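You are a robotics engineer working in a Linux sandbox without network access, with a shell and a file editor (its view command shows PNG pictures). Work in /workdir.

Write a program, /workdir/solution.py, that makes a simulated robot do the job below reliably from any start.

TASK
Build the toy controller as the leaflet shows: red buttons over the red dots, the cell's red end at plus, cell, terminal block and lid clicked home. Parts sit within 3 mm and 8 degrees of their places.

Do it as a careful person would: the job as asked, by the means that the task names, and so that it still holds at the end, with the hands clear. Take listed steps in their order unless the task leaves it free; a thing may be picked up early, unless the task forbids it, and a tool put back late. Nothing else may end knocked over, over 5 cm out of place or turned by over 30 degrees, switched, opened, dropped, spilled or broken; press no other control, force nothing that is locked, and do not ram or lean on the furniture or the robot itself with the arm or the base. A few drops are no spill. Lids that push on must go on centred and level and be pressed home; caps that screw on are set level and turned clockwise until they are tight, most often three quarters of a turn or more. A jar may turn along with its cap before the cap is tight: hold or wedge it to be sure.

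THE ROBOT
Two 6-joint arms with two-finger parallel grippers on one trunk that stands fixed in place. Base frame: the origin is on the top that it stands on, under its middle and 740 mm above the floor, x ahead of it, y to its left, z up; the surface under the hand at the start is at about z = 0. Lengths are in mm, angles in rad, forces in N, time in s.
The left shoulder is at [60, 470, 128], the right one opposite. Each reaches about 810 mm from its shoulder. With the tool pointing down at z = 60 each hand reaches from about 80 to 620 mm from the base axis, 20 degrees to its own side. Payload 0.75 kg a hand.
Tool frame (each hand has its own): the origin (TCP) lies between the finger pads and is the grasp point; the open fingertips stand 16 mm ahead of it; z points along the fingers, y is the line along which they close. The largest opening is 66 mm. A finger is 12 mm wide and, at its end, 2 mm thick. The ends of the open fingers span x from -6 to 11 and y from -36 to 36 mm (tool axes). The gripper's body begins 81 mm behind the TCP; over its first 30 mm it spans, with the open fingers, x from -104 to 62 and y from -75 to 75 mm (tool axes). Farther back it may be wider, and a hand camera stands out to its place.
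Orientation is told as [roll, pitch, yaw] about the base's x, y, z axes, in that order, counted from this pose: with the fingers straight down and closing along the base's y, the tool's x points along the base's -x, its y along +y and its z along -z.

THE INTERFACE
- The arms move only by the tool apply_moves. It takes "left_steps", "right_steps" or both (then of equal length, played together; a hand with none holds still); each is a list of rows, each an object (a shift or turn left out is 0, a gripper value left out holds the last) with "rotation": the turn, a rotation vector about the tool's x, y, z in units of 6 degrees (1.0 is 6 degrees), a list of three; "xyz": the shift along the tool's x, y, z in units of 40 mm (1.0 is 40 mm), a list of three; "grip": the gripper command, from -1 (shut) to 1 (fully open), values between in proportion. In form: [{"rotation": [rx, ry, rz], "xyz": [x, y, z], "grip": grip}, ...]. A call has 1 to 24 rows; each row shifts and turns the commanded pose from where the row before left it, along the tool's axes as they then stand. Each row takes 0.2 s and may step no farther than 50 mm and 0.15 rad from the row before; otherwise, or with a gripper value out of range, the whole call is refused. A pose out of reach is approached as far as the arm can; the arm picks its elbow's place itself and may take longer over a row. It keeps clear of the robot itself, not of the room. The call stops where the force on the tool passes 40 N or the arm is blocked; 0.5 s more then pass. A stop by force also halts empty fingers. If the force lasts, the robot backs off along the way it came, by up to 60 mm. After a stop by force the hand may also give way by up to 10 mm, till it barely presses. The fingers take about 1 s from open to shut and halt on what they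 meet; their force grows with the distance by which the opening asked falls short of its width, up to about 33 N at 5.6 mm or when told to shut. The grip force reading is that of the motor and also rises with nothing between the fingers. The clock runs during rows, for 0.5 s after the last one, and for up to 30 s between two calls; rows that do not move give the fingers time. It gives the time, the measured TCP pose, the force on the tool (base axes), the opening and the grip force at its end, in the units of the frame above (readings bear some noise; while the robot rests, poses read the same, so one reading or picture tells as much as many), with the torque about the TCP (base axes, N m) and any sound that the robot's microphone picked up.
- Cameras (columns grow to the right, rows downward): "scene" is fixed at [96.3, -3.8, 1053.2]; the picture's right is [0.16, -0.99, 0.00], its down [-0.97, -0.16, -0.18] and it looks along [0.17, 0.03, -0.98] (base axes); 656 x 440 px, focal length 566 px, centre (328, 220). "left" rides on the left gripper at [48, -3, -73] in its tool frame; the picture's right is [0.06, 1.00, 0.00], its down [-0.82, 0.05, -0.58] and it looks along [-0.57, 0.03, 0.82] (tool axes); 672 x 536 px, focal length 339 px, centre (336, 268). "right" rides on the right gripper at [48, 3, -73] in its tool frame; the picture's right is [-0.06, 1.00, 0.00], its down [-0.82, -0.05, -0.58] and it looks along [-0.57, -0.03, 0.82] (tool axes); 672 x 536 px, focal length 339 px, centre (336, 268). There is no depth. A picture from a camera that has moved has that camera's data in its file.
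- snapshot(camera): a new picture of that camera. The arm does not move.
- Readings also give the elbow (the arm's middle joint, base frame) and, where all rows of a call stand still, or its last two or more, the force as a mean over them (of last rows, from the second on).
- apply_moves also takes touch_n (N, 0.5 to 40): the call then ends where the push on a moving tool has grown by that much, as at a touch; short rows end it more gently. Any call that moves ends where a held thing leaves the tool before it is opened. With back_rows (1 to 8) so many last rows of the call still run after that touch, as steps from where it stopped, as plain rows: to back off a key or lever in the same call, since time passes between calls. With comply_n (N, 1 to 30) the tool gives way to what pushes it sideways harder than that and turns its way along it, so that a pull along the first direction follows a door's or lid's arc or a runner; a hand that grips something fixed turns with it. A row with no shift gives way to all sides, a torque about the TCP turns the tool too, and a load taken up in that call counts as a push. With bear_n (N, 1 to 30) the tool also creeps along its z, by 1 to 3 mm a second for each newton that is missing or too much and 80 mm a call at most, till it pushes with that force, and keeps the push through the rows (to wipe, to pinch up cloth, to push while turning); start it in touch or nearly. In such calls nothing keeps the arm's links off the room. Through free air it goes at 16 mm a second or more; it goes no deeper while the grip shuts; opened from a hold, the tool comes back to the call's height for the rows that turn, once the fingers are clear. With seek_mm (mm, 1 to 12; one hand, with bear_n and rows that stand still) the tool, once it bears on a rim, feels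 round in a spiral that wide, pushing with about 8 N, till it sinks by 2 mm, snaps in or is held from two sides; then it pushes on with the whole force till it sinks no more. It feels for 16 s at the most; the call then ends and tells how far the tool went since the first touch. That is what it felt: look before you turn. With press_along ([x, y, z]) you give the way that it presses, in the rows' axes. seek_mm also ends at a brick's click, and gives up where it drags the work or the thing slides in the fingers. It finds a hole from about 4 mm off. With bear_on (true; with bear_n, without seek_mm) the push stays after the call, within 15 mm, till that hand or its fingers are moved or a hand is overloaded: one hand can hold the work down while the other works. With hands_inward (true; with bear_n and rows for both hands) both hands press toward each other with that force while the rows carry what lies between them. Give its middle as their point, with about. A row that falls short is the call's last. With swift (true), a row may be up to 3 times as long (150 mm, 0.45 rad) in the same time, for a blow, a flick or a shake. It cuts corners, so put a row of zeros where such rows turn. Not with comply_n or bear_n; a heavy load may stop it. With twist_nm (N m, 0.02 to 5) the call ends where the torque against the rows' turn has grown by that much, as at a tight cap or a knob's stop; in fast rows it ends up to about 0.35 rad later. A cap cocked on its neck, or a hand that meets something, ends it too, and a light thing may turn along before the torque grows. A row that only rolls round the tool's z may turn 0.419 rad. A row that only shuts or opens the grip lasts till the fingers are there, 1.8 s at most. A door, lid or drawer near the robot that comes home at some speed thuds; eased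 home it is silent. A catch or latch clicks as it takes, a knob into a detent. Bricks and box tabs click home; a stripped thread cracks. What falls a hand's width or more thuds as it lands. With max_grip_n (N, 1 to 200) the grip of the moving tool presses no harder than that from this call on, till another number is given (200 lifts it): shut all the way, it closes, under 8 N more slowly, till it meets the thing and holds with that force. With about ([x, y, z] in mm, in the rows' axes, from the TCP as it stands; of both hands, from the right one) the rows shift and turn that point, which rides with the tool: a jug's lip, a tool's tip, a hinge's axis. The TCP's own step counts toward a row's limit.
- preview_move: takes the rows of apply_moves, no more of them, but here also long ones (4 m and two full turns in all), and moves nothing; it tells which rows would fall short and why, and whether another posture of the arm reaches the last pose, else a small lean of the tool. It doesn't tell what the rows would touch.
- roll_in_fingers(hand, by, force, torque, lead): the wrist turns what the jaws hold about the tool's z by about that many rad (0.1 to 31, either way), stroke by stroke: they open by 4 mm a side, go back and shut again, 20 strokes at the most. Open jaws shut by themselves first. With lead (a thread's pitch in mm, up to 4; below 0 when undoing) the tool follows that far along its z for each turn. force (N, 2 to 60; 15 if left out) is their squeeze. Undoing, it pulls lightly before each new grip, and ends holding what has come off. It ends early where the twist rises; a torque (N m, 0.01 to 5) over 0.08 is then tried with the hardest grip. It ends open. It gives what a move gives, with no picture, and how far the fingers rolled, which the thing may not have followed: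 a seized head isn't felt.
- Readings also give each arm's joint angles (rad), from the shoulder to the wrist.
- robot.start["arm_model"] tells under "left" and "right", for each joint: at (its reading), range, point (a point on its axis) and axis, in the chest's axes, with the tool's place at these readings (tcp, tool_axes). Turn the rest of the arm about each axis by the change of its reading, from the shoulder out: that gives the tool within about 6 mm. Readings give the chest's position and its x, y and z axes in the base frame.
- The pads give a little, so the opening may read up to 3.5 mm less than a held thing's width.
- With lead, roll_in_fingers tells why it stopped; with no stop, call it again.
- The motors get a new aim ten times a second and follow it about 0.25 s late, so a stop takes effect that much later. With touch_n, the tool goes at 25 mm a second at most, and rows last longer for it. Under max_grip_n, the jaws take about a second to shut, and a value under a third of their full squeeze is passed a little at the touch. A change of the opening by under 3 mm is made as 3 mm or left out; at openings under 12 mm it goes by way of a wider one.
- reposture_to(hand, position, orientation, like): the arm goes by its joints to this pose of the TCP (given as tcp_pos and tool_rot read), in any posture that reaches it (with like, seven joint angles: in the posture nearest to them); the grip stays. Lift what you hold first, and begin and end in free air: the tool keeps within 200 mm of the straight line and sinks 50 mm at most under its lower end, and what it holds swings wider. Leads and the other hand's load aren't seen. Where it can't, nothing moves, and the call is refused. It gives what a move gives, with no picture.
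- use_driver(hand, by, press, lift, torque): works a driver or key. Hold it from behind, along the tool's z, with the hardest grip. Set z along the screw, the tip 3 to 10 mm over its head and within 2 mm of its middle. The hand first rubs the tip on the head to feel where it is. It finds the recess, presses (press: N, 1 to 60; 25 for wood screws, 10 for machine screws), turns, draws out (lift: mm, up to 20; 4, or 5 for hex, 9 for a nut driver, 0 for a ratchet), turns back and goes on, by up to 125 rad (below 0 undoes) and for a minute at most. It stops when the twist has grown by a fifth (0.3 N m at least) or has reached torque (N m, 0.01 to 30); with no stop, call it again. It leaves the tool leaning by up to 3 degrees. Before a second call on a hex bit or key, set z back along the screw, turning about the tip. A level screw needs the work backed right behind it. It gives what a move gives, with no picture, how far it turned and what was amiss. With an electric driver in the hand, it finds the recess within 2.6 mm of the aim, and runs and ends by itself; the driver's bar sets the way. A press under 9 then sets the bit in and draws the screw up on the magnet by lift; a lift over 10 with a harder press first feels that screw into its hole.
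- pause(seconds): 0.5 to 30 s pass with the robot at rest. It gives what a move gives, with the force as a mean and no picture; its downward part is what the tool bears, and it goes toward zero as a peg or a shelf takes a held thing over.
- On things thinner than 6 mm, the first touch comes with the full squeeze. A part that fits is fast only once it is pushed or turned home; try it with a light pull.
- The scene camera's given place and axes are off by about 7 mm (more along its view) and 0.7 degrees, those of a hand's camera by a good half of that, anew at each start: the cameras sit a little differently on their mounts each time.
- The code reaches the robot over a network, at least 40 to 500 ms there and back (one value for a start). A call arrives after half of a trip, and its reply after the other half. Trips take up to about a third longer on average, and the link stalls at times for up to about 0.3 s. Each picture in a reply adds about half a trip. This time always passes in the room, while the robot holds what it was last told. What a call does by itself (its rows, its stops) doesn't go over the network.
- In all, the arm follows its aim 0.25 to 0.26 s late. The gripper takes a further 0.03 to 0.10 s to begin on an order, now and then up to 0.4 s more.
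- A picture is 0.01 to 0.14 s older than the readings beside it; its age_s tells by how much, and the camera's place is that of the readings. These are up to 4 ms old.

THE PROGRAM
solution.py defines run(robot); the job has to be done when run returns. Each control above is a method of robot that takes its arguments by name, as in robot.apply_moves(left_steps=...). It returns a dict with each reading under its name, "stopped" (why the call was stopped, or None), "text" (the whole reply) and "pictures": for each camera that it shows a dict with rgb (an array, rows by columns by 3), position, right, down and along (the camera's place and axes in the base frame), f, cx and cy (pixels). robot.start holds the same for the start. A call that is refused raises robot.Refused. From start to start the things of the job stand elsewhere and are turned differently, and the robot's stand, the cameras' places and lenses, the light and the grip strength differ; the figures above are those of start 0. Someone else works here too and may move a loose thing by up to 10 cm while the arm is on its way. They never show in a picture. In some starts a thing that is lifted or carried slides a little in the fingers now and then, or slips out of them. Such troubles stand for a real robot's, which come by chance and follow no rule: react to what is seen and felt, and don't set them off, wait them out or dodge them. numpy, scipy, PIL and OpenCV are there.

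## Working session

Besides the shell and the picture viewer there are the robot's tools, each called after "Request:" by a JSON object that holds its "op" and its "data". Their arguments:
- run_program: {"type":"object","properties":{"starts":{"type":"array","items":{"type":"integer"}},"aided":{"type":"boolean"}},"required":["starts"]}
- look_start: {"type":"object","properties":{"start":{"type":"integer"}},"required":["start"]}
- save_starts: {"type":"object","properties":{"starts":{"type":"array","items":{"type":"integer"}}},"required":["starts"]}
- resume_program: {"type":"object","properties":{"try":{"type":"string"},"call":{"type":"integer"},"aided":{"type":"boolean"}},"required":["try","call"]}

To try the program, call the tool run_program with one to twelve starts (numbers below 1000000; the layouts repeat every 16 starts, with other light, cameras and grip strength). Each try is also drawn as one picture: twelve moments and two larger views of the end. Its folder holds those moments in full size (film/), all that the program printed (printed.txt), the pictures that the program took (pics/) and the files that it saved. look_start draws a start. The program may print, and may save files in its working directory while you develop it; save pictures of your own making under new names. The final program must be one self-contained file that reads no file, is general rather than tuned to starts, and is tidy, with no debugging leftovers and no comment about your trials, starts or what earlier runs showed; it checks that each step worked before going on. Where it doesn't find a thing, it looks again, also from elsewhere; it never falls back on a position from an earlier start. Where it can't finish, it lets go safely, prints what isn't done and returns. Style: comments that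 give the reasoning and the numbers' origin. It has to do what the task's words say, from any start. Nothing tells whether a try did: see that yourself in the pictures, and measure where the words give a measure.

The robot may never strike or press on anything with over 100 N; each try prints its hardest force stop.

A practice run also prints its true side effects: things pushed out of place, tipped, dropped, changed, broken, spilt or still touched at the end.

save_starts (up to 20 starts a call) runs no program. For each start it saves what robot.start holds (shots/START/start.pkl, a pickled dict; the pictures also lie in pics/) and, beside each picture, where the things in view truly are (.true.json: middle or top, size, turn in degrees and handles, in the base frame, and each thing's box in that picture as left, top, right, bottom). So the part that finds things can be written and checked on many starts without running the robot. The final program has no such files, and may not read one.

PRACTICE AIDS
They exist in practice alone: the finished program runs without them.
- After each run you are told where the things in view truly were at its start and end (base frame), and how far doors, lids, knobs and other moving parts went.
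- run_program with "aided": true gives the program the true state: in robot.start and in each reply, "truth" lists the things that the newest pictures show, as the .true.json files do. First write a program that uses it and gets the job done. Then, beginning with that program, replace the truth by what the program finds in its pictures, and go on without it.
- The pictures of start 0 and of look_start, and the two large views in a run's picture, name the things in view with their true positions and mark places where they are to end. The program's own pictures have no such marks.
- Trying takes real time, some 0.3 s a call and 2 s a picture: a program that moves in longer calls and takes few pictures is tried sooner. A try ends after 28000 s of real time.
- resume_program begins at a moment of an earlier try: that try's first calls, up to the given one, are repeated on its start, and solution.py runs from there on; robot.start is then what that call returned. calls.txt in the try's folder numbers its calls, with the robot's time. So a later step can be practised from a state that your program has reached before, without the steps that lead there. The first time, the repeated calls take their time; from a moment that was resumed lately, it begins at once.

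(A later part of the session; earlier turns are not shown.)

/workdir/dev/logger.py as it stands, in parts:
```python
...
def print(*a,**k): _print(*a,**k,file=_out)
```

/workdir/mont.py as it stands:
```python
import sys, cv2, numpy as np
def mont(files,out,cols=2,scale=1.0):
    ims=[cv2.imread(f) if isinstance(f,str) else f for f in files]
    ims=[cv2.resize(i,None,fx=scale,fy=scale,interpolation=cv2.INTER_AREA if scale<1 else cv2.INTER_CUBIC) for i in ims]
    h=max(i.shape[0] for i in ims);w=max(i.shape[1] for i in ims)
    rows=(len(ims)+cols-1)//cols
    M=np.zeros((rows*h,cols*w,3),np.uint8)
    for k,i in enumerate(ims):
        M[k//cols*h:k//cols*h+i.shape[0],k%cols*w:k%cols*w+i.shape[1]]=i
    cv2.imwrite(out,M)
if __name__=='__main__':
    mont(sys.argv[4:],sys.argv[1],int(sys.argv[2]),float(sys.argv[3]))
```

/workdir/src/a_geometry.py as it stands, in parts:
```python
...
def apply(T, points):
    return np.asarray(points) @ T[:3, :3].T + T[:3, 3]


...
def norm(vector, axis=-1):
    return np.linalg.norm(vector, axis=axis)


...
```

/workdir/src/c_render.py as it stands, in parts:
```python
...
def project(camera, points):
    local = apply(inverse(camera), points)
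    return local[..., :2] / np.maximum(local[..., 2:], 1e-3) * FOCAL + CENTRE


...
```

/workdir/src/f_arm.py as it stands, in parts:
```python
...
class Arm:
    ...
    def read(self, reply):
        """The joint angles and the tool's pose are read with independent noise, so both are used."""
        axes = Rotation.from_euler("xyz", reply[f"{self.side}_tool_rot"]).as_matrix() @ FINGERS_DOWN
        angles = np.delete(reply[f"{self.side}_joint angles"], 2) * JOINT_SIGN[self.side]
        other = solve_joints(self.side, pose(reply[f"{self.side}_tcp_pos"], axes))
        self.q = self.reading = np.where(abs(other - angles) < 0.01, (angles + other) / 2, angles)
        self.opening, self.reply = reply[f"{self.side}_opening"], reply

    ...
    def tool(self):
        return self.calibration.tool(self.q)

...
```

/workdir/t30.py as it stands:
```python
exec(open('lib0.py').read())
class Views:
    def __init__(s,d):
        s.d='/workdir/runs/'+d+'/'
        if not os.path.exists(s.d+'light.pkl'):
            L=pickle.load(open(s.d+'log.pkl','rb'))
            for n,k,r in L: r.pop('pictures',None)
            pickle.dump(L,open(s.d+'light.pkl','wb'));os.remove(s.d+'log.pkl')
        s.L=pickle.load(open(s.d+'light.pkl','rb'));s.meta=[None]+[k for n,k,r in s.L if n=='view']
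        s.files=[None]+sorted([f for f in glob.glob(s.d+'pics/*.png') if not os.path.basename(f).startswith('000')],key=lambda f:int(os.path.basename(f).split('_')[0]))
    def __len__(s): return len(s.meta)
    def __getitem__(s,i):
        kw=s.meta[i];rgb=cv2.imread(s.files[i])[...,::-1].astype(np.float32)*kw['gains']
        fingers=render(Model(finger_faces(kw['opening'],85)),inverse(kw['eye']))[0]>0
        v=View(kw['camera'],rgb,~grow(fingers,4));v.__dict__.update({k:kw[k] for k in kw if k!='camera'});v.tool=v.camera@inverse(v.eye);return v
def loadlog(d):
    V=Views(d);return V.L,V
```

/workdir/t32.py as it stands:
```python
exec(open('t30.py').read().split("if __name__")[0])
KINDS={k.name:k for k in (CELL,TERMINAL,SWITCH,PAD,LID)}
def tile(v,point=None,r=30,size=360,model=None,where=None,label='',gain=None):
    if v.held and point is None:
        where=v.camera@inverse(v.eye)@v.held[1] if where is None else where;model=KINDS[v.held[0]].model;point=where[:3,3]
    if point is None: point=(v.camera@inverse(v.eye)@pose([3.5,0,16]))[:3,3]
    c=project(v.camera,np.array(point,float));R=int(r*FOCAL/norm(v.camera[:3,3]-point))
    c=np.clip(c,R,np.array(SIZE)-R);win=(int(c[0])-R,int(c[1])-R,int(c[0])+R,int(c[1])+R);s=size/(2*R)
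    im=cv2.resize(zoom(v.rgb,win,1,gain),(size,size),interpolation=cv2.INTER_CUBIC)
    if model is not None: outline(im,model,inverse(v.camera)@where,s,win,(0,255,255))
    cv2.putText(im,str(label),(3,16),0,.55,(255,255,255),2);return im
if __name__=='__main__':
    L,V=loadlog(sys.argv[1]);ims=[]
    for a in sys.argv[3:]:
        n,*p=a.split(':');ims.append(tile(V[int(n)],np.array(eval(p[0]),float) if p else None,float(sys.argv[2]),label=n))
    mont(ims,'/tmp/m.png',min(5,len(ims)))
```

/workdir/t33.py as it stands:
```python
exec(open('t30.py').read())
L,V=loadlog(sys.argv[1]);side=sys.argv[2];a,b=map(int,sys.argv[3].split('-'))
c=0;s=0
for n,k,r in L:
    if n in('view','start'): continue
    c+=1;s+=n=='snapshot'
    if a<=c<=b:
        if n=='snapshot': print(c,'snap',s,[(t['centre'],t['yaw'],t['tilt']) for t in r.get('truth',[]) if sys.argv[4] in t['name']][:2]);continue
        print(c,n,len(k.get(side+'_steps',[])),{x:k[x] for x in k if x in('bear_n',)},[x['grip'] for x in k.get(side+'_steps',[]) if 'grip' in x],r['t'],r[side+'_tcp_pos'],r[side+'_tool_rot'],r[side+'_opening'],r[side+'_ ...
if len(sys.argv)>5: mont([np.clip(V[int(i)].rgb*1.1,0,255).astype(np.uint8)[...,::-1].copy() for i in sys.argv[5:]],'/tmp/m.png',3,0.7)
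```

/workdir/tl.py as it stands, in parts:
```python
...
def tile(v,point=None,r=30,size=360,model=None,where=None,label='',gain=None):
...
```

View /workdir/runs/016_start7/film.png

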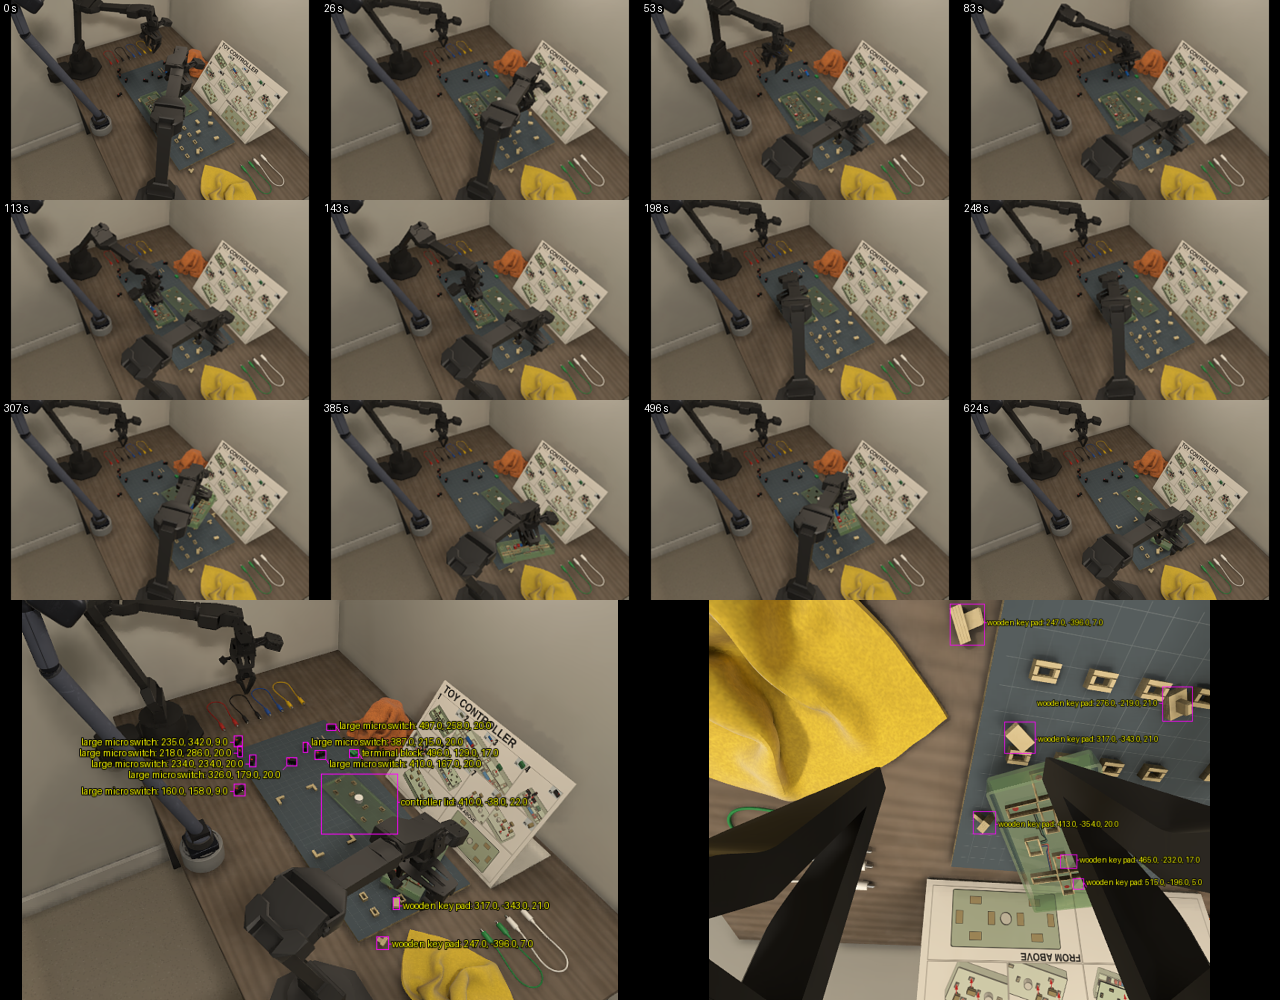

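```bash
cd /workdir; export OMP_NUM_THREADS=1 OPENBLAS_NUM_THREADS=1; for s in 2 6 5 11 14; do echo "=== $s"; grep -v "^   look\|^opening\|^held\|TEXT stops" runs/016_start$s/debug.txt | sed -E 's/ +/ /g; s/\[ /[/g; s/ \]/]/g' | cut -c1-130 | awk '/PLAN terminal/{exit} {print}' | grep -v "^fixture\|^align" | head -60; done
```

```text
=== 2
found [1, 1, 8, 1, 8]
PLAN cell [-299.21 133.18 18.04] [-0. -0. 1.] 0.92 left cell 2.19 None 74.4 14.1 0.0
take cell [-0.08 -0.39 -0.91]
at grasp [-0.04 0. -1.19 0. 0.09 0.] -0.22 0.94 1.6
down False [0.23 0.37 8.38 0. -0.33 -0.06] [0.6, 0.8, 6.1] 0
down True [-0.82 0.04 4.02 0. -0.04 -0.03] [-0.5, 2.7, 5.1] 0
push 10 [1.57 -24.14 33.3] 0
push 16 [1.59 -24.38 33.44] 0
push 22 [1.63 -24.36 33.74] 0
push 28 [1.38 -24.46 33.44] 0
push 10 [-0.09 -24.32 33.22] 0
push 16 [0.12 -24.17 33.23] 0
push 22 [-0.02 -24.19 32.98] 0
push 28 [0.07 -23.86 33.52] 0
RESULT cell [-0.32 0.55 4.53 0.07 -11.43 0.78] 0.9 False
PLAN cell [-0.03 -23.43 25.53] [0.2 -0.09 0.98] 0.92 right cell 3.58 [0.57 0. -0.82] 36.7 14.1 0.0
PLAN cell [-4.35 -24.02 31.87] [0. 0. 1.] 0.85 right cell 2.8 [-0.55 -0.15 -0.82] 36.7 14.1 0.0
PLAN cell [-0.78 -23.85 28.08] [0.1 0.03 0.99] 0.83 right cell 2.62 None 162.6 14.1 0.0
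take cell [-0.13 -0.23 0.17]
at grasp [-0.04 0. 0.25 0. 0.12 0.] 0.21 0.88 1.26
down False [-0.72 0.03 7.05 0. 0.41 0.01] [0.1, -0.8, 7.3] 0
down True [-0.71 0. 5.96 0. 0.32 0.04] [-1.6, -3.3, 5.9] 0
down False [-0.7 0.11 5.97 0. 0.31 -0.23] [-0.8, 0.3, 6.8] 0
down True [-0.67 0.1 5.92 -0. 0.12 -0.26] [-0.7, 0.3, 7.6] 0
down False [-0.76 0.29 5.89 0. 0.12 0.15] [-0.3, 0.0, 8.5] 0
down True [-0.82 0.3 5.88 0. 0.14 0.14] [0.0, -0.6, 8.4] 0
down False [-0.6 -0.51 16.15 0. 1.03 -0.18] [-2.1, -3.0, 21.4] 0
down True [-0.52 -0.3 10.26 0. 0.79 -0.09] [-2.8, -5.2, 13.7] 0
TROUBLE the cell doesn't go into its place
put down [0.44 -0.25 4.3]
PLAN cell [160.3 129.77 18.02] [0. 0. 1.] 0.95 right cell 2.99 [0.16 -0.55 -0.82] 266.7 14.1 0.0
PLAN cell [160.36 129.79 18.01] [0. 0. 1.] 0.95 right cell 2.99 None 273.0 14.1 0.0
take cell [-0.75 0.42 0.47]
at grasp [0.4 0. 0.16 0. -0.04 0.] -0.06 0.95 1.3
down False [-0.13 0.3 11.76 0. 0.2 0.6] [-2.1, -3.1, 19.4] 0
down True [-1.44 0.47 6.64 0. 0.32 0.52] [1.0, 2.0, 12.5] 0
down False [-0.5 0.05 10.21 0. 0.05 0.15] [-2.6, -1.2, 18.3] 0
down True [-0.73 0.14 10. 0. 0.52 0.09] [-3.3, -4.3, 16.8] 0
down False [-0.72 0.04 10.19 0. 0.28 -0.08] [-0.9, -3.4, 13.9] 0
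down True [-0.71 0.08 10.16 0. 0.31 0.15] [-3.6, -8.2, 12.3] 0
down False [-0.38 -0.18 10.21 0. 0.5 -0.19] [-2.9, -3.6, 12.2] 0
down True [-0.4 -0.13 10.23 0. 0.78 -0.07] [-0.6, 0.5, 15.7] 0
TROUBLE the cell doesn't go into its place
put down [-0.12 -0.96 3.57]
PLAN cell [159.7 128.47 18.02] [0. 0. 1.] 0.94 right cell 4.09 [0.16 -0.55 -0.82] 382.6 14.1 0.0
PLAN cell [160.15 128.43 18.01] [0. -0. 1.] 0.94 right cell 4.09 None 388.7 14.1 0.0
take cell [-0.93 0.15 0.3]
at grasp [-1.22 0. -1.22 0. -0.68 0.] -0.36 0.94 1.3
down False [-0.23 0.68 7.56 -0. 0.17 -0.19] [-0.5, -0.5, 8.7] 0
down True [-0.62 -0.14 3.86 -0. 0.02 -0.13] [-0.5, 0.4, 7.2] 0
 TEXT heard: snap
push 10 [-0.66 -23.35 28.77] 1
RESULT cell [-0.11 0.01 0.06 -0.02 -3.59 -0.66] 0.88 True
=== 6
found [1, 1, 8, 1, 8]
PLAN cell [-238.47 189.81 18.05] [-0. -0. 1.] 0.97 left cell 2.02 None 86.9 14.1 0.0
take cell [-1.27 0.89 0.79]
at grasp [1.26 0. -0.19 0. 0.06 0.] 0.3 0.96 1.66
down False [0.43 0.41 7.73 0. -0.22 -0.11] [1.1, 1.6, 7.1] 0
down True [-0.58 0.28 4.85 0. -0.15 -0.05] [-0.9, 3.5, 4.4] 0
push 10 [0.48 -23.16 33.29] 0
push 16 [0.67 -23.07 33.43] 0
push 22 [0.77 -23.35 33.21] 0
push 28 [0.78 -23.06 33.26] 0
push 10 [-0.97 -24.15 32.98] 0
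push 16 [-0.64 -24.27 32.9] 0
push 22 [-0.92 -23.77 32.8] 0
push 28 [-0.99 -23.79 32.67] 0
RESULT cell [-0.17 0.23 3.34 0.08 -12.1 0.69] 0.92 False
PLAN cell [0.28 -23.27 24.34] [0.21 0. 0.98] 0.96 left cell 3.57 [0.57 0. -0.82] 165.4 14.1 0.0
PLAN cell [1.47 -23.29 23.19] [0. -0. 1.] 0.98 left cell 4.24 [-0.42 0.39 -0.82] 168.0 14.1 0.0
PLAN cell [0.06 -22.91 25.2] [0. -0. 1.] 0.77 left cell 2.87 None 172.5 14.1 0.0
take cell [0.37 0.44 -0.88]
at grasp [0.25 -0. -1.23 -0. 0. -0.] 0.09 0.88 0.96
down False [-0.19 -0.1 4.62 0. -0.18 -0.1] [0.0, 2.0, 3.8] 0
down True [-0.33 -0.15 4.15 0. -0.28 0.03] [-1.0, 3.1, 3.2] 0
push 10 [0.32 -23.09 32.91] 0
push 16 [0.31 -23.09 32.91] 0
push 22 [0.59 -22.91 33.4] 0
push 28 [0.39 -23.01 33.13] 0
push 10 [0.03 -23.78 32.95] 0
push 16 [-0.03 -23.73 32.95] 0
push 22 [-0.02 -23.39 33.13] 0
push 28 [-0.06 -23.55 33.11] 0
RESULT cell [-0.11 -0.02 3.32 0.02 -12.65 0.15] 0.92 False
PLAN cell [0.34 -23.2 24.32] [0.22 -0.04 0.97] 0.82 left cell 4.57 [0.57 0. -0.82] 254.7 14.1 0.0
PLAN cell [-3.92 -22.26 31.86] [0. 0. 1.] 0.85 right cell 3.18 [-0.42 0.39 -0.82] 46.6 14.1 0.0
PLAN cell [-0.55 -23.51 26.48] [0.09 -0.13 0.99] 0.81 left cell 3.93 None 261.1 14.1 0.0
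take cell [1.08 0.45 0.47]
at grasp [-1.15 0. -0.75 0. 0.01 0.] 0.82 0.84 1.21
down False [0.59 0.73 8.72 -0. -0.47 -0.04] [0.9, -0.1, 5.9] 0
down True [-1. 0.28 6.58 -0. -0.08 0.13] [-0.4, 3.5, 7.4] 0
down False [-0.93 0.05 9.94 0. 0.06 -0.04] [-0.8, 4.1, 13.3] 0
down True [-0.75 0.43 9.5 -0. -0.2 -0.01] [-3.4, 10.5, 11.6] 0
down False [-0.8 -0.19 9.53 -0. -0.27 -0.03] [-0.2, 0.3, 8.6] 0
down True [-0.82 -0.15 9.42 -0. -0.3 -0.02] [-1.0, 5.9, 4.9] 0
down False [0.2 0.17 9.78 -0. -0.13 0.05] [0.0, 2.8, 14.9] 0
down True [-0.02 0.26 9.19 -0. -0.39 0.22] [1.7, -0.6, 12.2] 0
TROUBLE the cell doesn't go into its place
put down [-1.07 1.16 4.71]
PLAN cell [-165.54 91.86 18.03] [0. -0. 1.] 0.93 left cell 3.7 [-0.37 -0.43 -0.82] 376.9 14.1 0.0
PLAN cell [-165.8 91.81 17.98] [-0. 0. 1.] 0.93 left cell 3.7 None 383.1 14.1 0.0
take cell [-1.11 0.31 -2.23]
at grasp [-1.01 0. -3.17 0. -0.33 0.] 0.09 0.91 1.77
down False [0.15 1.03 9.91 -0. -0.35 -0.28] [1.6, 0.0, 13.4] 0
down True [0.15 1.01 9.83 -0. -0.31 -0.21] [1.2, -0.2, 13.0] 0
down False [-0.5 -0.27 5.38 -0. -0.29 -0.09] [-0.2, 0.7, 6.0] 0
down True [-0.54 -0.22 5.26 -0. -0.23 -0.05] [-0.9, 4.2, 5.8] 0
 TEXT heard: snap
push 10 [-1.15 -24.2 28.51] 1
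RESULT cell [-0.09 -0.08 0.08 -0. -4.89 -0.04] 0.91 True
=== 5
found [1, 1, 8, 1, 8]
PLAN cell [-239.71 197.01 18.05] [0. -0. 1.] 0.91 left cell 2.2 None 78.1 14.1 0.0
take cell [-0.68 -0.25 1.3]
at grasp [0.78 -0. -0.47 -0. 0.03 -0.] -0.06 0.94 1.77
down False [-0.24 -0.49 7.04 0. -0.31 0.11] [1.1, 1.1, 6.6] 0
down True [-0.89 -0.36 4.25 -0. 0. 0.07] [-0.1, 2.0, 7.4] 0
 TEXT heard: snap
push 10 [-0.31 -23.87 27.35] 1
RESULT cell [-0.84 2.35 0.85 0.01 2.55 -0.69] 0.55 True
=== 11
found [1, 1, 8, 1, 8]
PLAN cell [-281.6 35.25 18.04] [0. -0. 1.] 0.93 left cell 2.06 None 86.3 14.1 0.0
take cell [-0.59 -0.57 -0.88]
at grasp [0.71 -0. -1.54 -0. -0.09 -0.] -0.39 0.95 1.65
down False [1.01 0.87 6.78 0. -0.28 0.13] [-1.1, 1.2, 6.2] 0
down True [-0.12 0.01 4.2 0. -0.01 -0.18] [2.0, -1.4, 7.9] 0
push 10 [0.97 -23.76 33.46] 0
push 16 [0.68 -23.98 33.12] 0
push 22 [0.66 -24.17 33.08] 0
push 28 [0.61 -24.4 33.] 0
push 10 [0.05 -23.69 33.06] 0
push 16 [0.05 -23.67 33.06] 0
push 22 [-0.05 -23.69 33.03] 0
push 28 [0.03 -23.65 32.92] 0
RESULT cell [-0.12 -0.16 3.28 -0. -12.32 -0.24] 0.91 False
PLAN cell [0.35 -23.26 24.28] [0.21 -0.05 0.98] 0.95 left cell 3.86 [0.57 0. -0.82] 176.3 14.1 0.0
PLAN cell [-4. -22.28 31.87] [0. 0. 1.] 0.8 left cell 2.53 [-0.42 0.39 -0.82] 179.8 14.1 0.0
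PLAN cell [-0.01 -23.35 26.26] [0.13 -0.05 0.99] 0.82 left cell 2.95 None 184.1 14.1 0.0
take cell [-0.53 -1.08 -0.86]
at grasp [-0.04 0. -1.24 0. -0.36 0.] -0.3 0.93 1.12
down False [-0.04 0.1 5.25 -0. -0.17 0.1] [-0.4, 0.4, 6.1] 0
down True [-0.08 0.08 4.3 -0. -0.23 0.14] [-1.1, 0.5, 6.6] 0
push 10 [-0.45 -22.47 32.88] 0
push 16 [-0.38 -22.07 32.87] 0
push 22 [-0.67 -22.15 32.64] 0
push 28 [-0.42 -22.4 32.74] 0
push 10 [0.62 -23.28 33.04] 0
push 16 [0.59 -23.23 33.1] 0
push 22 [0.13 -23.21 33.01] 0
push 28 [0.28 -23.13 33.06] 0
RESULT cell [-0.16 0.21 3.26 0.1 -11.68 0.79] 0.9 False
PLAN cell [0.32 -22.93 24.26] [0.2 0.01 0.98] 0.86 right cell 4.59 [0.57 0. -0.82] 50.1 14.1 0.0
PLAN cell [-4.09 -22.05 31.88] [0. 0. 1.] 0.82 right cell 3.19 [-0.42 0.39 -0.82] 50.1 14.1 0.0
PLAN cell [-0.09 -22.86 26.4] [0.12 -0.01 0.99] 0.83 right cell 3.57 None 50.1 14.1 0.0
take cell [-0.23 -0.2 0.3]
at grasp [-0.45 0. -1.4 0. -0.29 0.] 0.21 0.89 1.38
down False [-1.02 0.26 6.23 0. 0.41 0.03] [-0.7, -1.9, 3.6] 0
down True [-0.94 -0.02 3.19 0. 0.13 -0.13] [0.2, -1.7, 3.9] 0
 TEXT heard: snap
push 10 [0.75 -23.13 27.69] 1
RESULT cell [-0.41 -1.12 1.52 0. 0.15 -0.15] 0.77 True
=== 14
found [1, 1, 8, 1, 8]
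PLAN cell [-255.86 165.59 18.05] [-0. -0. 1.] 0.97 left cell 2.52 None 96.4 14.1 0.0
take cell [-1.14 1.11 0.13]
at grasp [-1.16 0. -0.57 0. -0.2 0.] -0.35 0.93 1.42
down False [-0.96 0.12 5.85 0. -0.36 -0.04] [-1.1, 1.9, 3.3] 0
down True [-1.11 -0.4 1.79 -0. 0.14 -0.02] [-0.8, -1.0, 3.9] 0
 TEXT heard: snap
push 10 [-0.55 -24.01 27.28] 1
RESULT cell [-0.76 2.24 0.55 0. 1.1 -0.63] 0.55 True
```

```bash
cd /workdir; export OMP_NUM_THREADS=1 OPENBLAS_NUM_THREADS=1; python3 t32.py 016_start7 45 27 28 29 '30:(0,-24,25)' '31:(0,-24,25)' '32:(0,-24,25)' '33:(0,-24,25)' '34:(0,-24,25)' '35:(0,-24,25)' '36:(0,-24,25)'; python3 t33.py 016_start7 left 58-100 cell | cut -c1-170
```

```text
58 snap 26 []
59 apply_moves 6 {} [] 97.5 [262.1, -34.9, 45.6] [-0.04, 0.0, -1.583] 12.7 [0.9, -2.4, 1.1] None
60 snap 27 []
61 apply_moves 6 {} [] 99.9 [262.5, -34.9, 39.4] [-0.038, -0.007, -1.585] 12.7 [0.8, -1.6, 7.6] None
62 snap 28 []
63 apply_moves 20 {} [] 105.0 [262.3, -34.8, 36.3] [-0.036, -0.002, -1.581] 12.7 [1.3, -1.7, 11.0] None
64 apply_moves 1 {} [] 105.8 [262.2, -34.8, 36.4] [-0.036, -0.003, -1.581] 12.7 [0.8, -2.6, 7.0] None
65 snap 29 []
66 apply_moves 1 {} [-0.29999999999999993] 108.0 [262.5, -34.6, 36.4] [-0.036, -0.002, -1.581] 23.6 [0.8, -0.8, 0.2] None
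67 apply_moves 4 {} [] 109.4 [262.1, -35.5, 78.4] [-0.04, 0.002, -1.583] 23.6 [-0.3, 0.3, -3.4] None
68 apply_moves 15 {} [-1.0] 113.1 [258.5, -31.2, 65.9] [-0.009, -0.028, 3.128] 0.0 [2.7, -7.2, -1.2] None
69 snap 30 []
70 apply_moves 3 {} [] 114.5 [257.5, -31.3, 55.0] [0.0, -0.03, 3.123] 0.0 [1.2, -0.5, 1.6] None
71 apply_moves 5 {} [] 116.1 [256.9, -29.9, 47.7] [-0.005, -0.028, 3.123] 0.0 [-3.3, 6.4, 9.2] None
72 apply_moves 6 {} [] 117.9 [257.2, -30.3, 47.5] [-0.009, -0.028, 3.124] 0.0 [-2.7, 9.4, 19.2] None
73 apply_moves 1 {} [] 118.7 [257.1, -30.4, 47.7] [-0.009, -0.03, 3.123] 0.0 [-0.1, 0.9, 9.9] None
74 apply_moves 6 {} [] 120.5 [257.4, -30.4, 47.5] [-0.005, -0.029, 3.126] 0.0 [1.5, -3.3, 27.9] None
75 apply_moves 1 {} [] 121.3 [257.2, -30.4, 48.1] [-0.005, -0.031, 3.124] 0.0 [-3.4, 8.4, 8.3] None
76 apply_moves 6 {} [] 123.1 [257.5, -30.2, 47.8] [-0.005, -0.03, 3.126] 0.0 [-0.2, 0.3, 31.9] None
77 apply_moves 1 {} [] 123.8 [257.3, -30.3, 48.1] [-0.004, -0.03, 3.124] 0.0 [-1.1, 0.6, 12.2] None
78 apply_moves 6 {} [] 125.7 [257.6, -30.1, 47.8] [-0.005, -0.03, 3.126] 0.0 [-5.0, 10.6, 33.2] None
79 apply_moves 1 {} [] 126.4 [257.3, -30.4, 48.1] [-0.009, -0.032, 3.124] 0.0 [-3.4, 10.9, 9.1] None
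80 apply_moves 4 {} [] 127.8 [256.7, -30.7, 90.4] [-0.012, -0.033, 3.121] 0.0 [-0.3, 0.6, -2.6] None
81 apply_moves 2 {} [-1.0] 128.9 [258.9, -31.7, 66.5] [-0.004, -0.028, 3.128] 0.0 [0.8, -1.9, 3.3] None
82 snap 31 []
83 apply_moves 3 {} [] 130.3 [258.7, -30.7, 54.6] [-0.004, -0.028, 3.126] 0.0 [0.1, -1.3, 1.8] None
84 apply_moves 4 {} [] 131.7 [258.8, -30.8, 48.1] [-0.007, -0.03, 3.124] 0.0 [-3.4, 9.1, 6.9] None
85 apply_moves 6 {} [] 133.5 [259.0, -30.8, 47.9] [-0.005, -0.028, 3.126] 0.0 [-2.7, 7.5, 18.7] None
86 apply_moves 1 {} [] 134.3 [258.9, -30.8, 48.0] [-0.005, -0.03, 3.124] 0.0 [0.7, 0.7, 11.5] None
87 apply_moves 6 {} [] 136.1 [259.0, -30.7, 47.8] [-0.003, -0.03, 3.126] 0.0 [-2.0, 5.4, 25.0] None
88 apply_moves 1 {} [] 136.8 [258.9, -30.8, 48.0] [-0.007, -0.03, 3.126] 0.0 [-2.6, 9.1, 7.3] None
89 apply_moves 6 {} [] 138.6 [259.2, -30.7, 47.7] [-0.007, -0.03, 3.126] 0.0 [2.4, -4.4, 35.2] None
90 apply_moves 1 {} [] 139.4 [258.9, -30.8, 48.0] [-0.006, -0.03, 3.126] 0.0 [0.7, -0.3, 10.5] None
91 apply_moves 6 {} [] 141.2 [259.2, -30.6, 47.6] [-0.002, -0.028, 3.126] 0.0 [-1.4, 5.8, 34.6] None
92 apply_moves 1 {} [] 142.0 [258.9, -30.7, 47.9] [-0.002, -0.028, 3.126] 0.0 [-0.5, 1.5, 10.7] None
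93 apply_moves 4 {} [] 143.4 [258.4, -30.5, 91.7] [-0.002, -0.028, 3.121] 0.0 [-0.6, 0.1, -3.4] None
94 apply_moves 8 {} [1.0] 145.9 [249.3, -26.4, 96.6] [0.014, -0.03, 2.337] 66.0 [3.1, -8.2, -0.4] None
95 snap 32 []
96 apply_moves 15 {} [1.0] 150.0 [270.6, -26.2, 98.0] [-0.026, -0.274, -2.108] 66.0 [5.1, -9.0, 0.2] None
97 snap 33 []
98 apply_moves 6 {} [1.0] 153.2 [268.7, -16.7, 110.4] [-0.025, -0.258, -1.581] 66.0 [5.0, -9.1, -0.8] None
99 snap 34 []
100 apply_moves 13 {} [] 158.0 [299.5, 400.8, 151.3] [0.0, -0.003, -0.277] 66.0 [3.2, -2.1, 1.2] None
```

View /tmp/m.png

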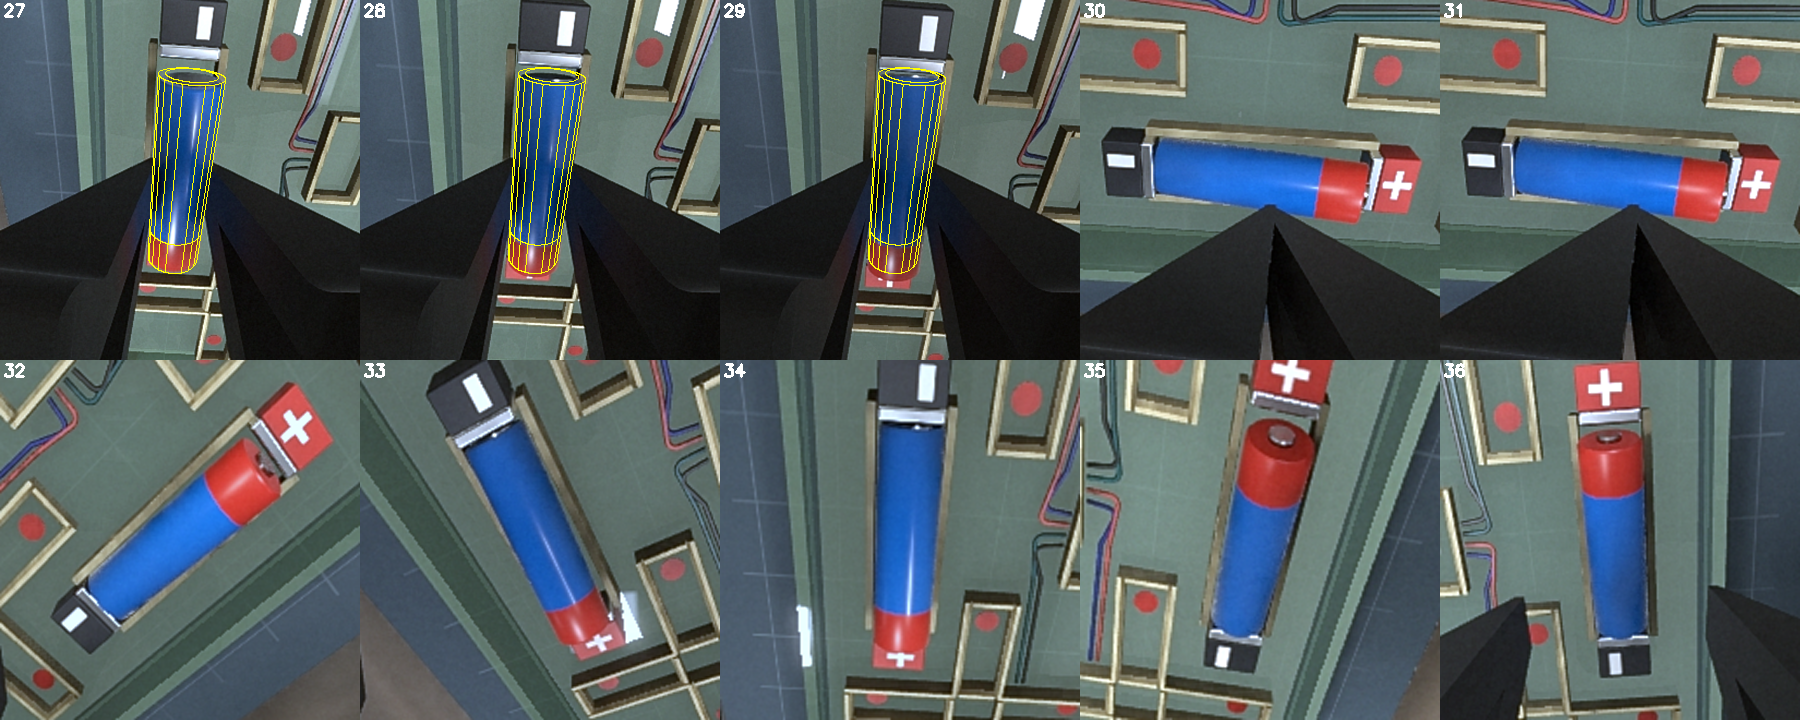

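```bash
cd /workdir; export OMP_NUM_THREADS=1 OPENBLAS_NUM_THREADS=1; cat > t50.py <<'EOF'
exec(open('tl.py').read())
L,V=loadlog('016_start7')
ims=[tile(V[n],None,30,600,label=n) for n in (27,28,29)]
L,V=loadlog('016_start14')
for i in range(20,40):
    v=V[i]; print(i,v.side,v.held and v.held[0],v.tool[:3,3].round(1))
mont(ims,'/tmp/m.png',3,1)
EOF
python3 t50.py
```

```text
20 left None [-303.   170.6  184.9]
21 left None [-240.2  210.3  166.3]
22 left None [-92.  170.7 167.7]
23 left None [-47.1 -56.  180.7]
24 left None [-251.9  164.5   77. ]
25 left None [-253.8  165.7   31.7]
26 left cell [  3.1 -31.9  59.9]
27 left cell [  2.  -24.   48.8]
28 left cell [  1.6 -23.4  40.6]
29 left cell [  0.9 -23.9  36.5]
30 left None [ -1.5 -26.   64.2]
31 left None [ -5.  -33.2  90.2]
32 left None [ -7.3 -19.7  92.8]
33 left None [-228.1  173.7   81.1]
34 left None [-238.1  138.2   78.3]
35 left None [-239.1  135.7   29.8]
36 left terminal block [-207.7   94.6   53. ]
37 left None [-209.3   90.3   74.1]
38 left None [-181.5   71.3   90.5]
39 left None [-224.2   96.8   73.2]
```

View /tmp/m.png

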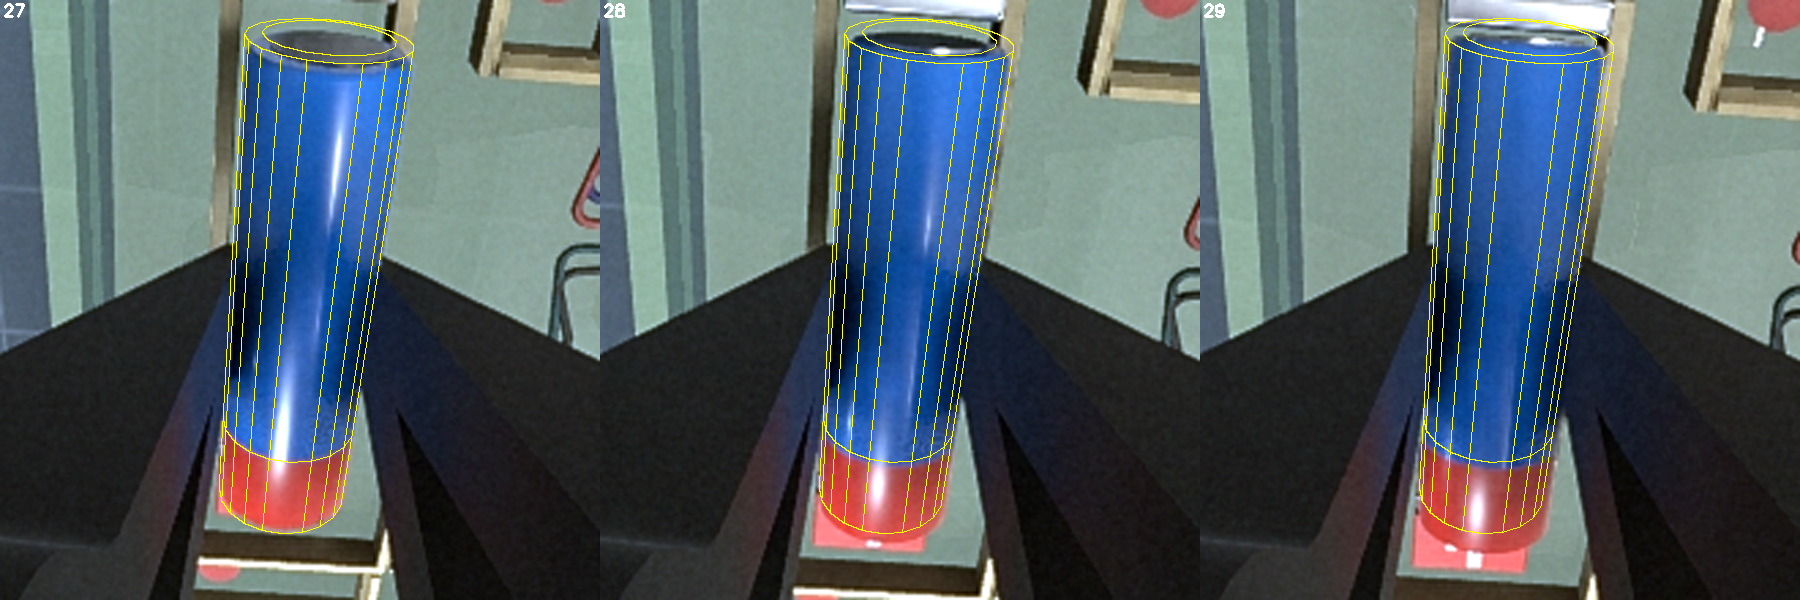

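```bash
cd /workdir; export OMP_NUM_THREADS=1 OPENBLAS_NUM_THREADS=1; cat dims.py | head -60; cat ortho.py; cat > t51.py <<'EOF'
exec(open('tl.py').read())
for run in ('016_start5','016_start2','016_start6','016_start11'):
    L,V=loadlog(run)
    out=[]
    for i in range(1,len(V)):
        m=V.meta[i];c=m['camera'][:3,3]
        p=project(m['camera'],np.array([[-28,-24,21.],[28,-24,21.]]))
        if m['good'] and abs(c[0])<22 and norm(c-[0,-24,21])<150 and (p>20).all() and (p[:,1]<330).all() and (p[:,0]<650).all(): out.append((i,c.round().tolist()))
    print(run,out)
EOF
python3 t51.py
```

```text
from rc import *
from mont import mont
import sys
np.set_printoptions(suppress=True,linewidth=200,precision=2)
V=pickle.load(open('V0.pkl','rb'))
def switch(p):
    f=box('black',pm(p['L']/2),pm(p['W']/2),(0,p['H']))+box('red',pm(p['bl']/2,p['bx']),pm(p['bw']/2),(p['H']-1,p['bz']))
    for x in(-1,0,1): f+=box('metal',pm(p['tw']/2,p['tx']+x*p['tp']),pm(p['W']/2+.3),(p['t0'],p['t1']))
    f+=rod('brass',(p['rx'],0,p['rz']),1.5,1,pm(p['W']/2+.05),10)+rod('brass',(-p['rx'],0,p['rz2']),1.5,1,pm(p['W']/2+.05),10)
    return f
def term(p):
    f=box('green',pm(p['L']/2),pm(p['W']/2),(0,p['H']))
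    for x in(-1.5,-.5,.5,1.5): f+=box('metal',pm(p['hw']/2,x*p['p']),(-p["W"]/2-p["hp"],0),(p['h0'],p['h1']))+rod('metal',(x*p['p'],p['sy'],0),p['sr'],2,(3,p['H']+.1),10)
    return f
def pad(p): return box('wood',pm(p['L']/2),pm(p['W']/2),(p['z'],p['H']))+box('wood2',pm(p['l']/2),pm(p['w']/2),(0,p['z']+1))
def cell(p): return rod('blue',(0,0,0),p['r'],0,(-p['L']/2,p['x']),24)+rod('red',(0,0,0),p['r'],0,(p['x'],p['L']/2),24)
def base(p):
    f=[]
    for s in(-1,1):
        for k in range(4):
            T=T_(Rz(k*np.pi/2),[s*p['c'],0,0])
            f+=moved(frame(p['hx'],p['hy'],p['wall'],p['z0'],p['z1'],p['lead'],p['drop']),T@T_(None,[p['o'],0,0]))+moved(rod('red',(p['dot'],0,0),p['dr'],2,(p['z0']-1,p['z0']+.1)),T)
        f+=box('wood',pm(p['rl']),pm(p['rw']/2,p['cy']+s*p['ry']),(p['z0'],p['rz']))
        f+=box('red' if s>0 else 'black',(s*p['b0'],s*p['b1']),pm(p['bw'],p['cy']),(p['z0'],p['bz']))
        f+=hull_faces([(s*x,p['cy']+y,z) for y in pm(p['bw']) for x,z in((p['m0'],p['z0']),(p['b0'],p['z0']),(p['b0'],p['bz']),(p['m1'],p['bz']),(p['m0'],p['mz']))],'metal')
    f+=box('white',pm(3.5,p['px']),pm(1,p['cy']),(p['bz']-1,p['bz']+.2))+box('white',pm(1,p['px']),pm(3.5,p['cy']),(p['bz']-1,p['bz']+.2))+box('white',pm(3.3,-p['px']),pm(1.6,p['cy']+2.4),(p['bz']-1,p['bz']+.2))
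    return f+moved(frame(p['thx'],p['thy'],p['twall'],p['z0'],p['tz'],p['lead'],p['drop']),T_(None,[0,p['ty'],0]))
def lid(p):
    f=rod('white',(0,0,0),p['kr'],2,(p['z0'],p['kz']),24)
    for s in(-1,1):
        for k in range(4): f+=moved(frame(p['hy'],p['hx'],p['wall'],p['z0'],p['z1'],p['lead'],p['drop']),T_(Rz(k*np.pi/2),[s*p['c'],0,0])@T_(None,[p['o'],0,0]))
    return f
def stand(p): return frame(p['hx'],p['hy'],p['wall'],0,p['z1'],p['lead'],p['drop'])
def view(k): return V[k]['C'],V[k]['rgb'].astype(np.float32),fingers_dark(V[k]['rgb'])
def fitdims(fn,p,groups,sigma,free=None,its=5,per=.15,blurs=(3,3,3,2,2,2,1,1,0,0),sc=3,cols=2):
    free=free or list(p);p=dict(p);m=Model(fn(p));items=[]
    for pose,ks in groups:
        pose,_=fit(m,pose,[view(k) for k in ks],sigma,blurs);print(pose[:3,3],np.degrees(Rot.from_matrix(pose[:3,:3]).as_euler('xyz')))
        items+=[[pose,pose,view(k)] for k in ks]
    p0=dict(p)
    for it in range(its):
        m=Model(fn(p));ms=[[Model(fn({**p,k:p[k]+d})) for d in(.15,-.15)] for k in free];H=np.eye(len(free))*1.;g=np.array([p0[k]-p[k] for k in free],float);os=[];cost=0
        for i,(pose,pr,v) in enumerate(items):
            pose,_=fit(m,pose,[v],[per]*3+[.003]*3,(0,0),pr);items[i][0]=pose;M=inv(v[0])@pose
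            o=synth(m,M,v[1],v[2],0);os.append(o);u=o['use'];r=(o['I']-o['S'])[u];e=(r*r).sum(1);w=np.repeat(1/(np.median(e)*3+e/3+2),3)/6;cost+=e.mean()**.5
            J=np.array([((synth(a,M,v[1],v[2],0,o['roi'])['S']-synth(b,M,v[1],v[2],0,o['roi'])['S'])[u]/.3).ravel() for a,b in ms]).T
            H+=(J.T*w)@J;g+=(J.T*w)@r.ravel()
        x=np.linalg.solve(H,g)*1.4
        for k,d in zip(free,x):p[k]+=np.clip(d,-1,1)
        print(round(cost/len(items),2),{k:round(float(p[k]),2) for k in free})
    mont([show(o,sc) for o in os],'v/a.png',cols);return p
G=[2,2,.2,.003,.003,.2]
def at(x,y,z,yaw,R=np.eye(3)): return T_(Rz(np.radians(yaw))@R,[x,y,z])
if __name__=='__main__':
    M0=T_(Rz(-.01),[-3.5,8.5,0]);M1=T_(Rz(-.0004),[-.4,2.1,0]);G=[5,5,.2,.003,.003,.2]
    w=sys.argv[1]
    if w=='switch': fitdims(switch,dict(L=28,W=10,H=16,bl=5,bw=5,bx=7.5,bz=19,tw=3.2,tx=1.5,tp=6,t0=.5,t1=4,rx=11,rz=13,rz2=3),[(M0@at(303,322,11,154),(12,13,14)),(M0@at(313,376,5,166,Rx(np.pi/2))@T_(None,[0,0,-9.5]),(9,10))],G,sc=2.2)
    if w=='term': fitdims(term,dict(L=22,W=11,H=15,p=5,hw=3.2,h0=4,h1=8,sy=0,sr=2,hp=.3),[(M0@at(265,172,16.5,105,Rx(-np.pi/2))@T_(None,[0,0,-7.5]),(15,16,17,18))],G)
    if w=='pad': fitdims(pad,dict(L=22,W=13,H=20,z=11,l=10,w=4),[(at(287,-191,11,-69),(31,32,33)),(at(360,-152,11,-145),(34,35,36))],G)
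    if w=='cell': fitdims(cell,dict(r=7,L=50,x=15),[(M0@at(348,211,18,20),(19,20))],G,sc=1.5)
from grid import *
from mont import mont
def ortho(v,O,xr,yr,z,s=10,step=5):
    """picture on the plane z of frame O; columns = O's x, rows = -O's y"""
    X,Y=np.meshgrid(np.arange(xr[0]*s,xr[1]*s)/s,-np.arange(-yr[1]*s,-yr[0]*s)/s)
    P=np.c_[X.ravel(),Y.ravel(),np.full(X.size,z)]@O[:3,:3].T+O[:3,3];u=(proj(v['C'],P)-.5).astype(np.float32).reshape(*X.shape,2)
    im=cv2.remap(v['rgb'][:,:,::-1],u[...,0],u[...,1],cv2.INTER_CUBIC)
    im=np.clip(im*(235/np.percentile(im,99)),0,255).astype(np.uint8)
    for x in range(int(np.ceil(xr[0]/step))*step,xr[1],step):
        for y in range(int(np.ceil(yr[0]/step))*step,yr[1],step): cv2.circle(im,(int((x-xr[0])*s),int((yr[1]-y)*s)),1,(255,0,255),-1)
        if x%10==0: cv2.putText(im,str(x),(int((x-xr[0])*s)-8,12),0,.45,(0,255,255),1)
    for y in range(int(np.ceil(yr[0]/10))*10,yr[1],10): cv2.putText(im,str(y),(0,int((yr[1]-y)*s)+4),0,.45,(0,255,255),1)
    return im
B=T_(Rz(-np.pi/2),[280.2,20.2,0])
016_start5 []
016_start2 [(28, [-4.0, 21.0, 144.0]), (29, [-4.0, 20.0, 146.0])]
016_start6 [(27, [6.0, -64.0, 138.0]), (28, [8.0, -66.0, 141.0]), (40, [7.0, -66.0, 137.0]), (41, [7.0, -67.0, 137.0]), (95, [7.0, -65.0, 141.0]), (106, [-10.0, 66.0, 119.0]), (107, [-7.0, 66.0, 120.0]), (108, [-6.0, 67.0, 120.0]), (109, [-8.0, 65.0, 117.0]), (110, [-8.0, 67.0, 121.0])]
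016_start11 [(29, [3.0, -62.0, 133.0]), (30, [3.0, -61.0, 135.0]), (41, [4.0, -62.0, 135.0]), (42, [4.0, -62.0, 136.0])]
```

```bash
cd /workdir; export OMP_NUM_THREADS=1 OPENBLAS_NUM_THREADS=1; cat >> tl.py <<'EOF'
def ortho(v,xr,yr,z,s=10,step=5,O=np.eye(4)):
    X,Y=np.meshgrid((np.arange(xr[0]*s,xr[1]*s)+.5)/s,-(np.arange(-yr[1]*s,-yr[0]*s)+.5)/s)
    P=apply(O,np.c_[X.ravel(),Y.ravel(),np.full(X.size,z)]);u=(project(v.camera,P)-.5).astype(np.float32).reshape(*X.shape,2)
    im=cv2.remap(v.rgb[:,:,::-1].copy(),u[...,0],u[...,1],cv2.INTER_CUBIC)
    im=np.clip(im*(235/np.percentile(im,99)),0,255).astype(np.uint8)
    for x in range(int(np.ceil(xr[0]/step))*step,xr[1],step):
        for y in range(int(np.ceil(yr[0]/step))*step,yr[1],step): cv2.circle(im,(int((x-xr[0])*s),int((yr[1]-y)*s)),1,(255,0,255),-1)
        if x%5==0: cv2.putText(im,str(x),(int((x-xr[0])*s)-8,12),0,.45,(0,255,255),1)
    return im
EOF
cat > t51.py <<'EOF'
exec(open('tl.py').read())
L,V=loadlog('016_start6')
ims=[]
for n in (95,106,110):
    ims.append(ortho(V[n],(-40,40),(-35,-13),21,20,1))
mont(ims,'/tmp/m.png',1,1)
EOF
python3 t51.py
```

```text
(no output)
```

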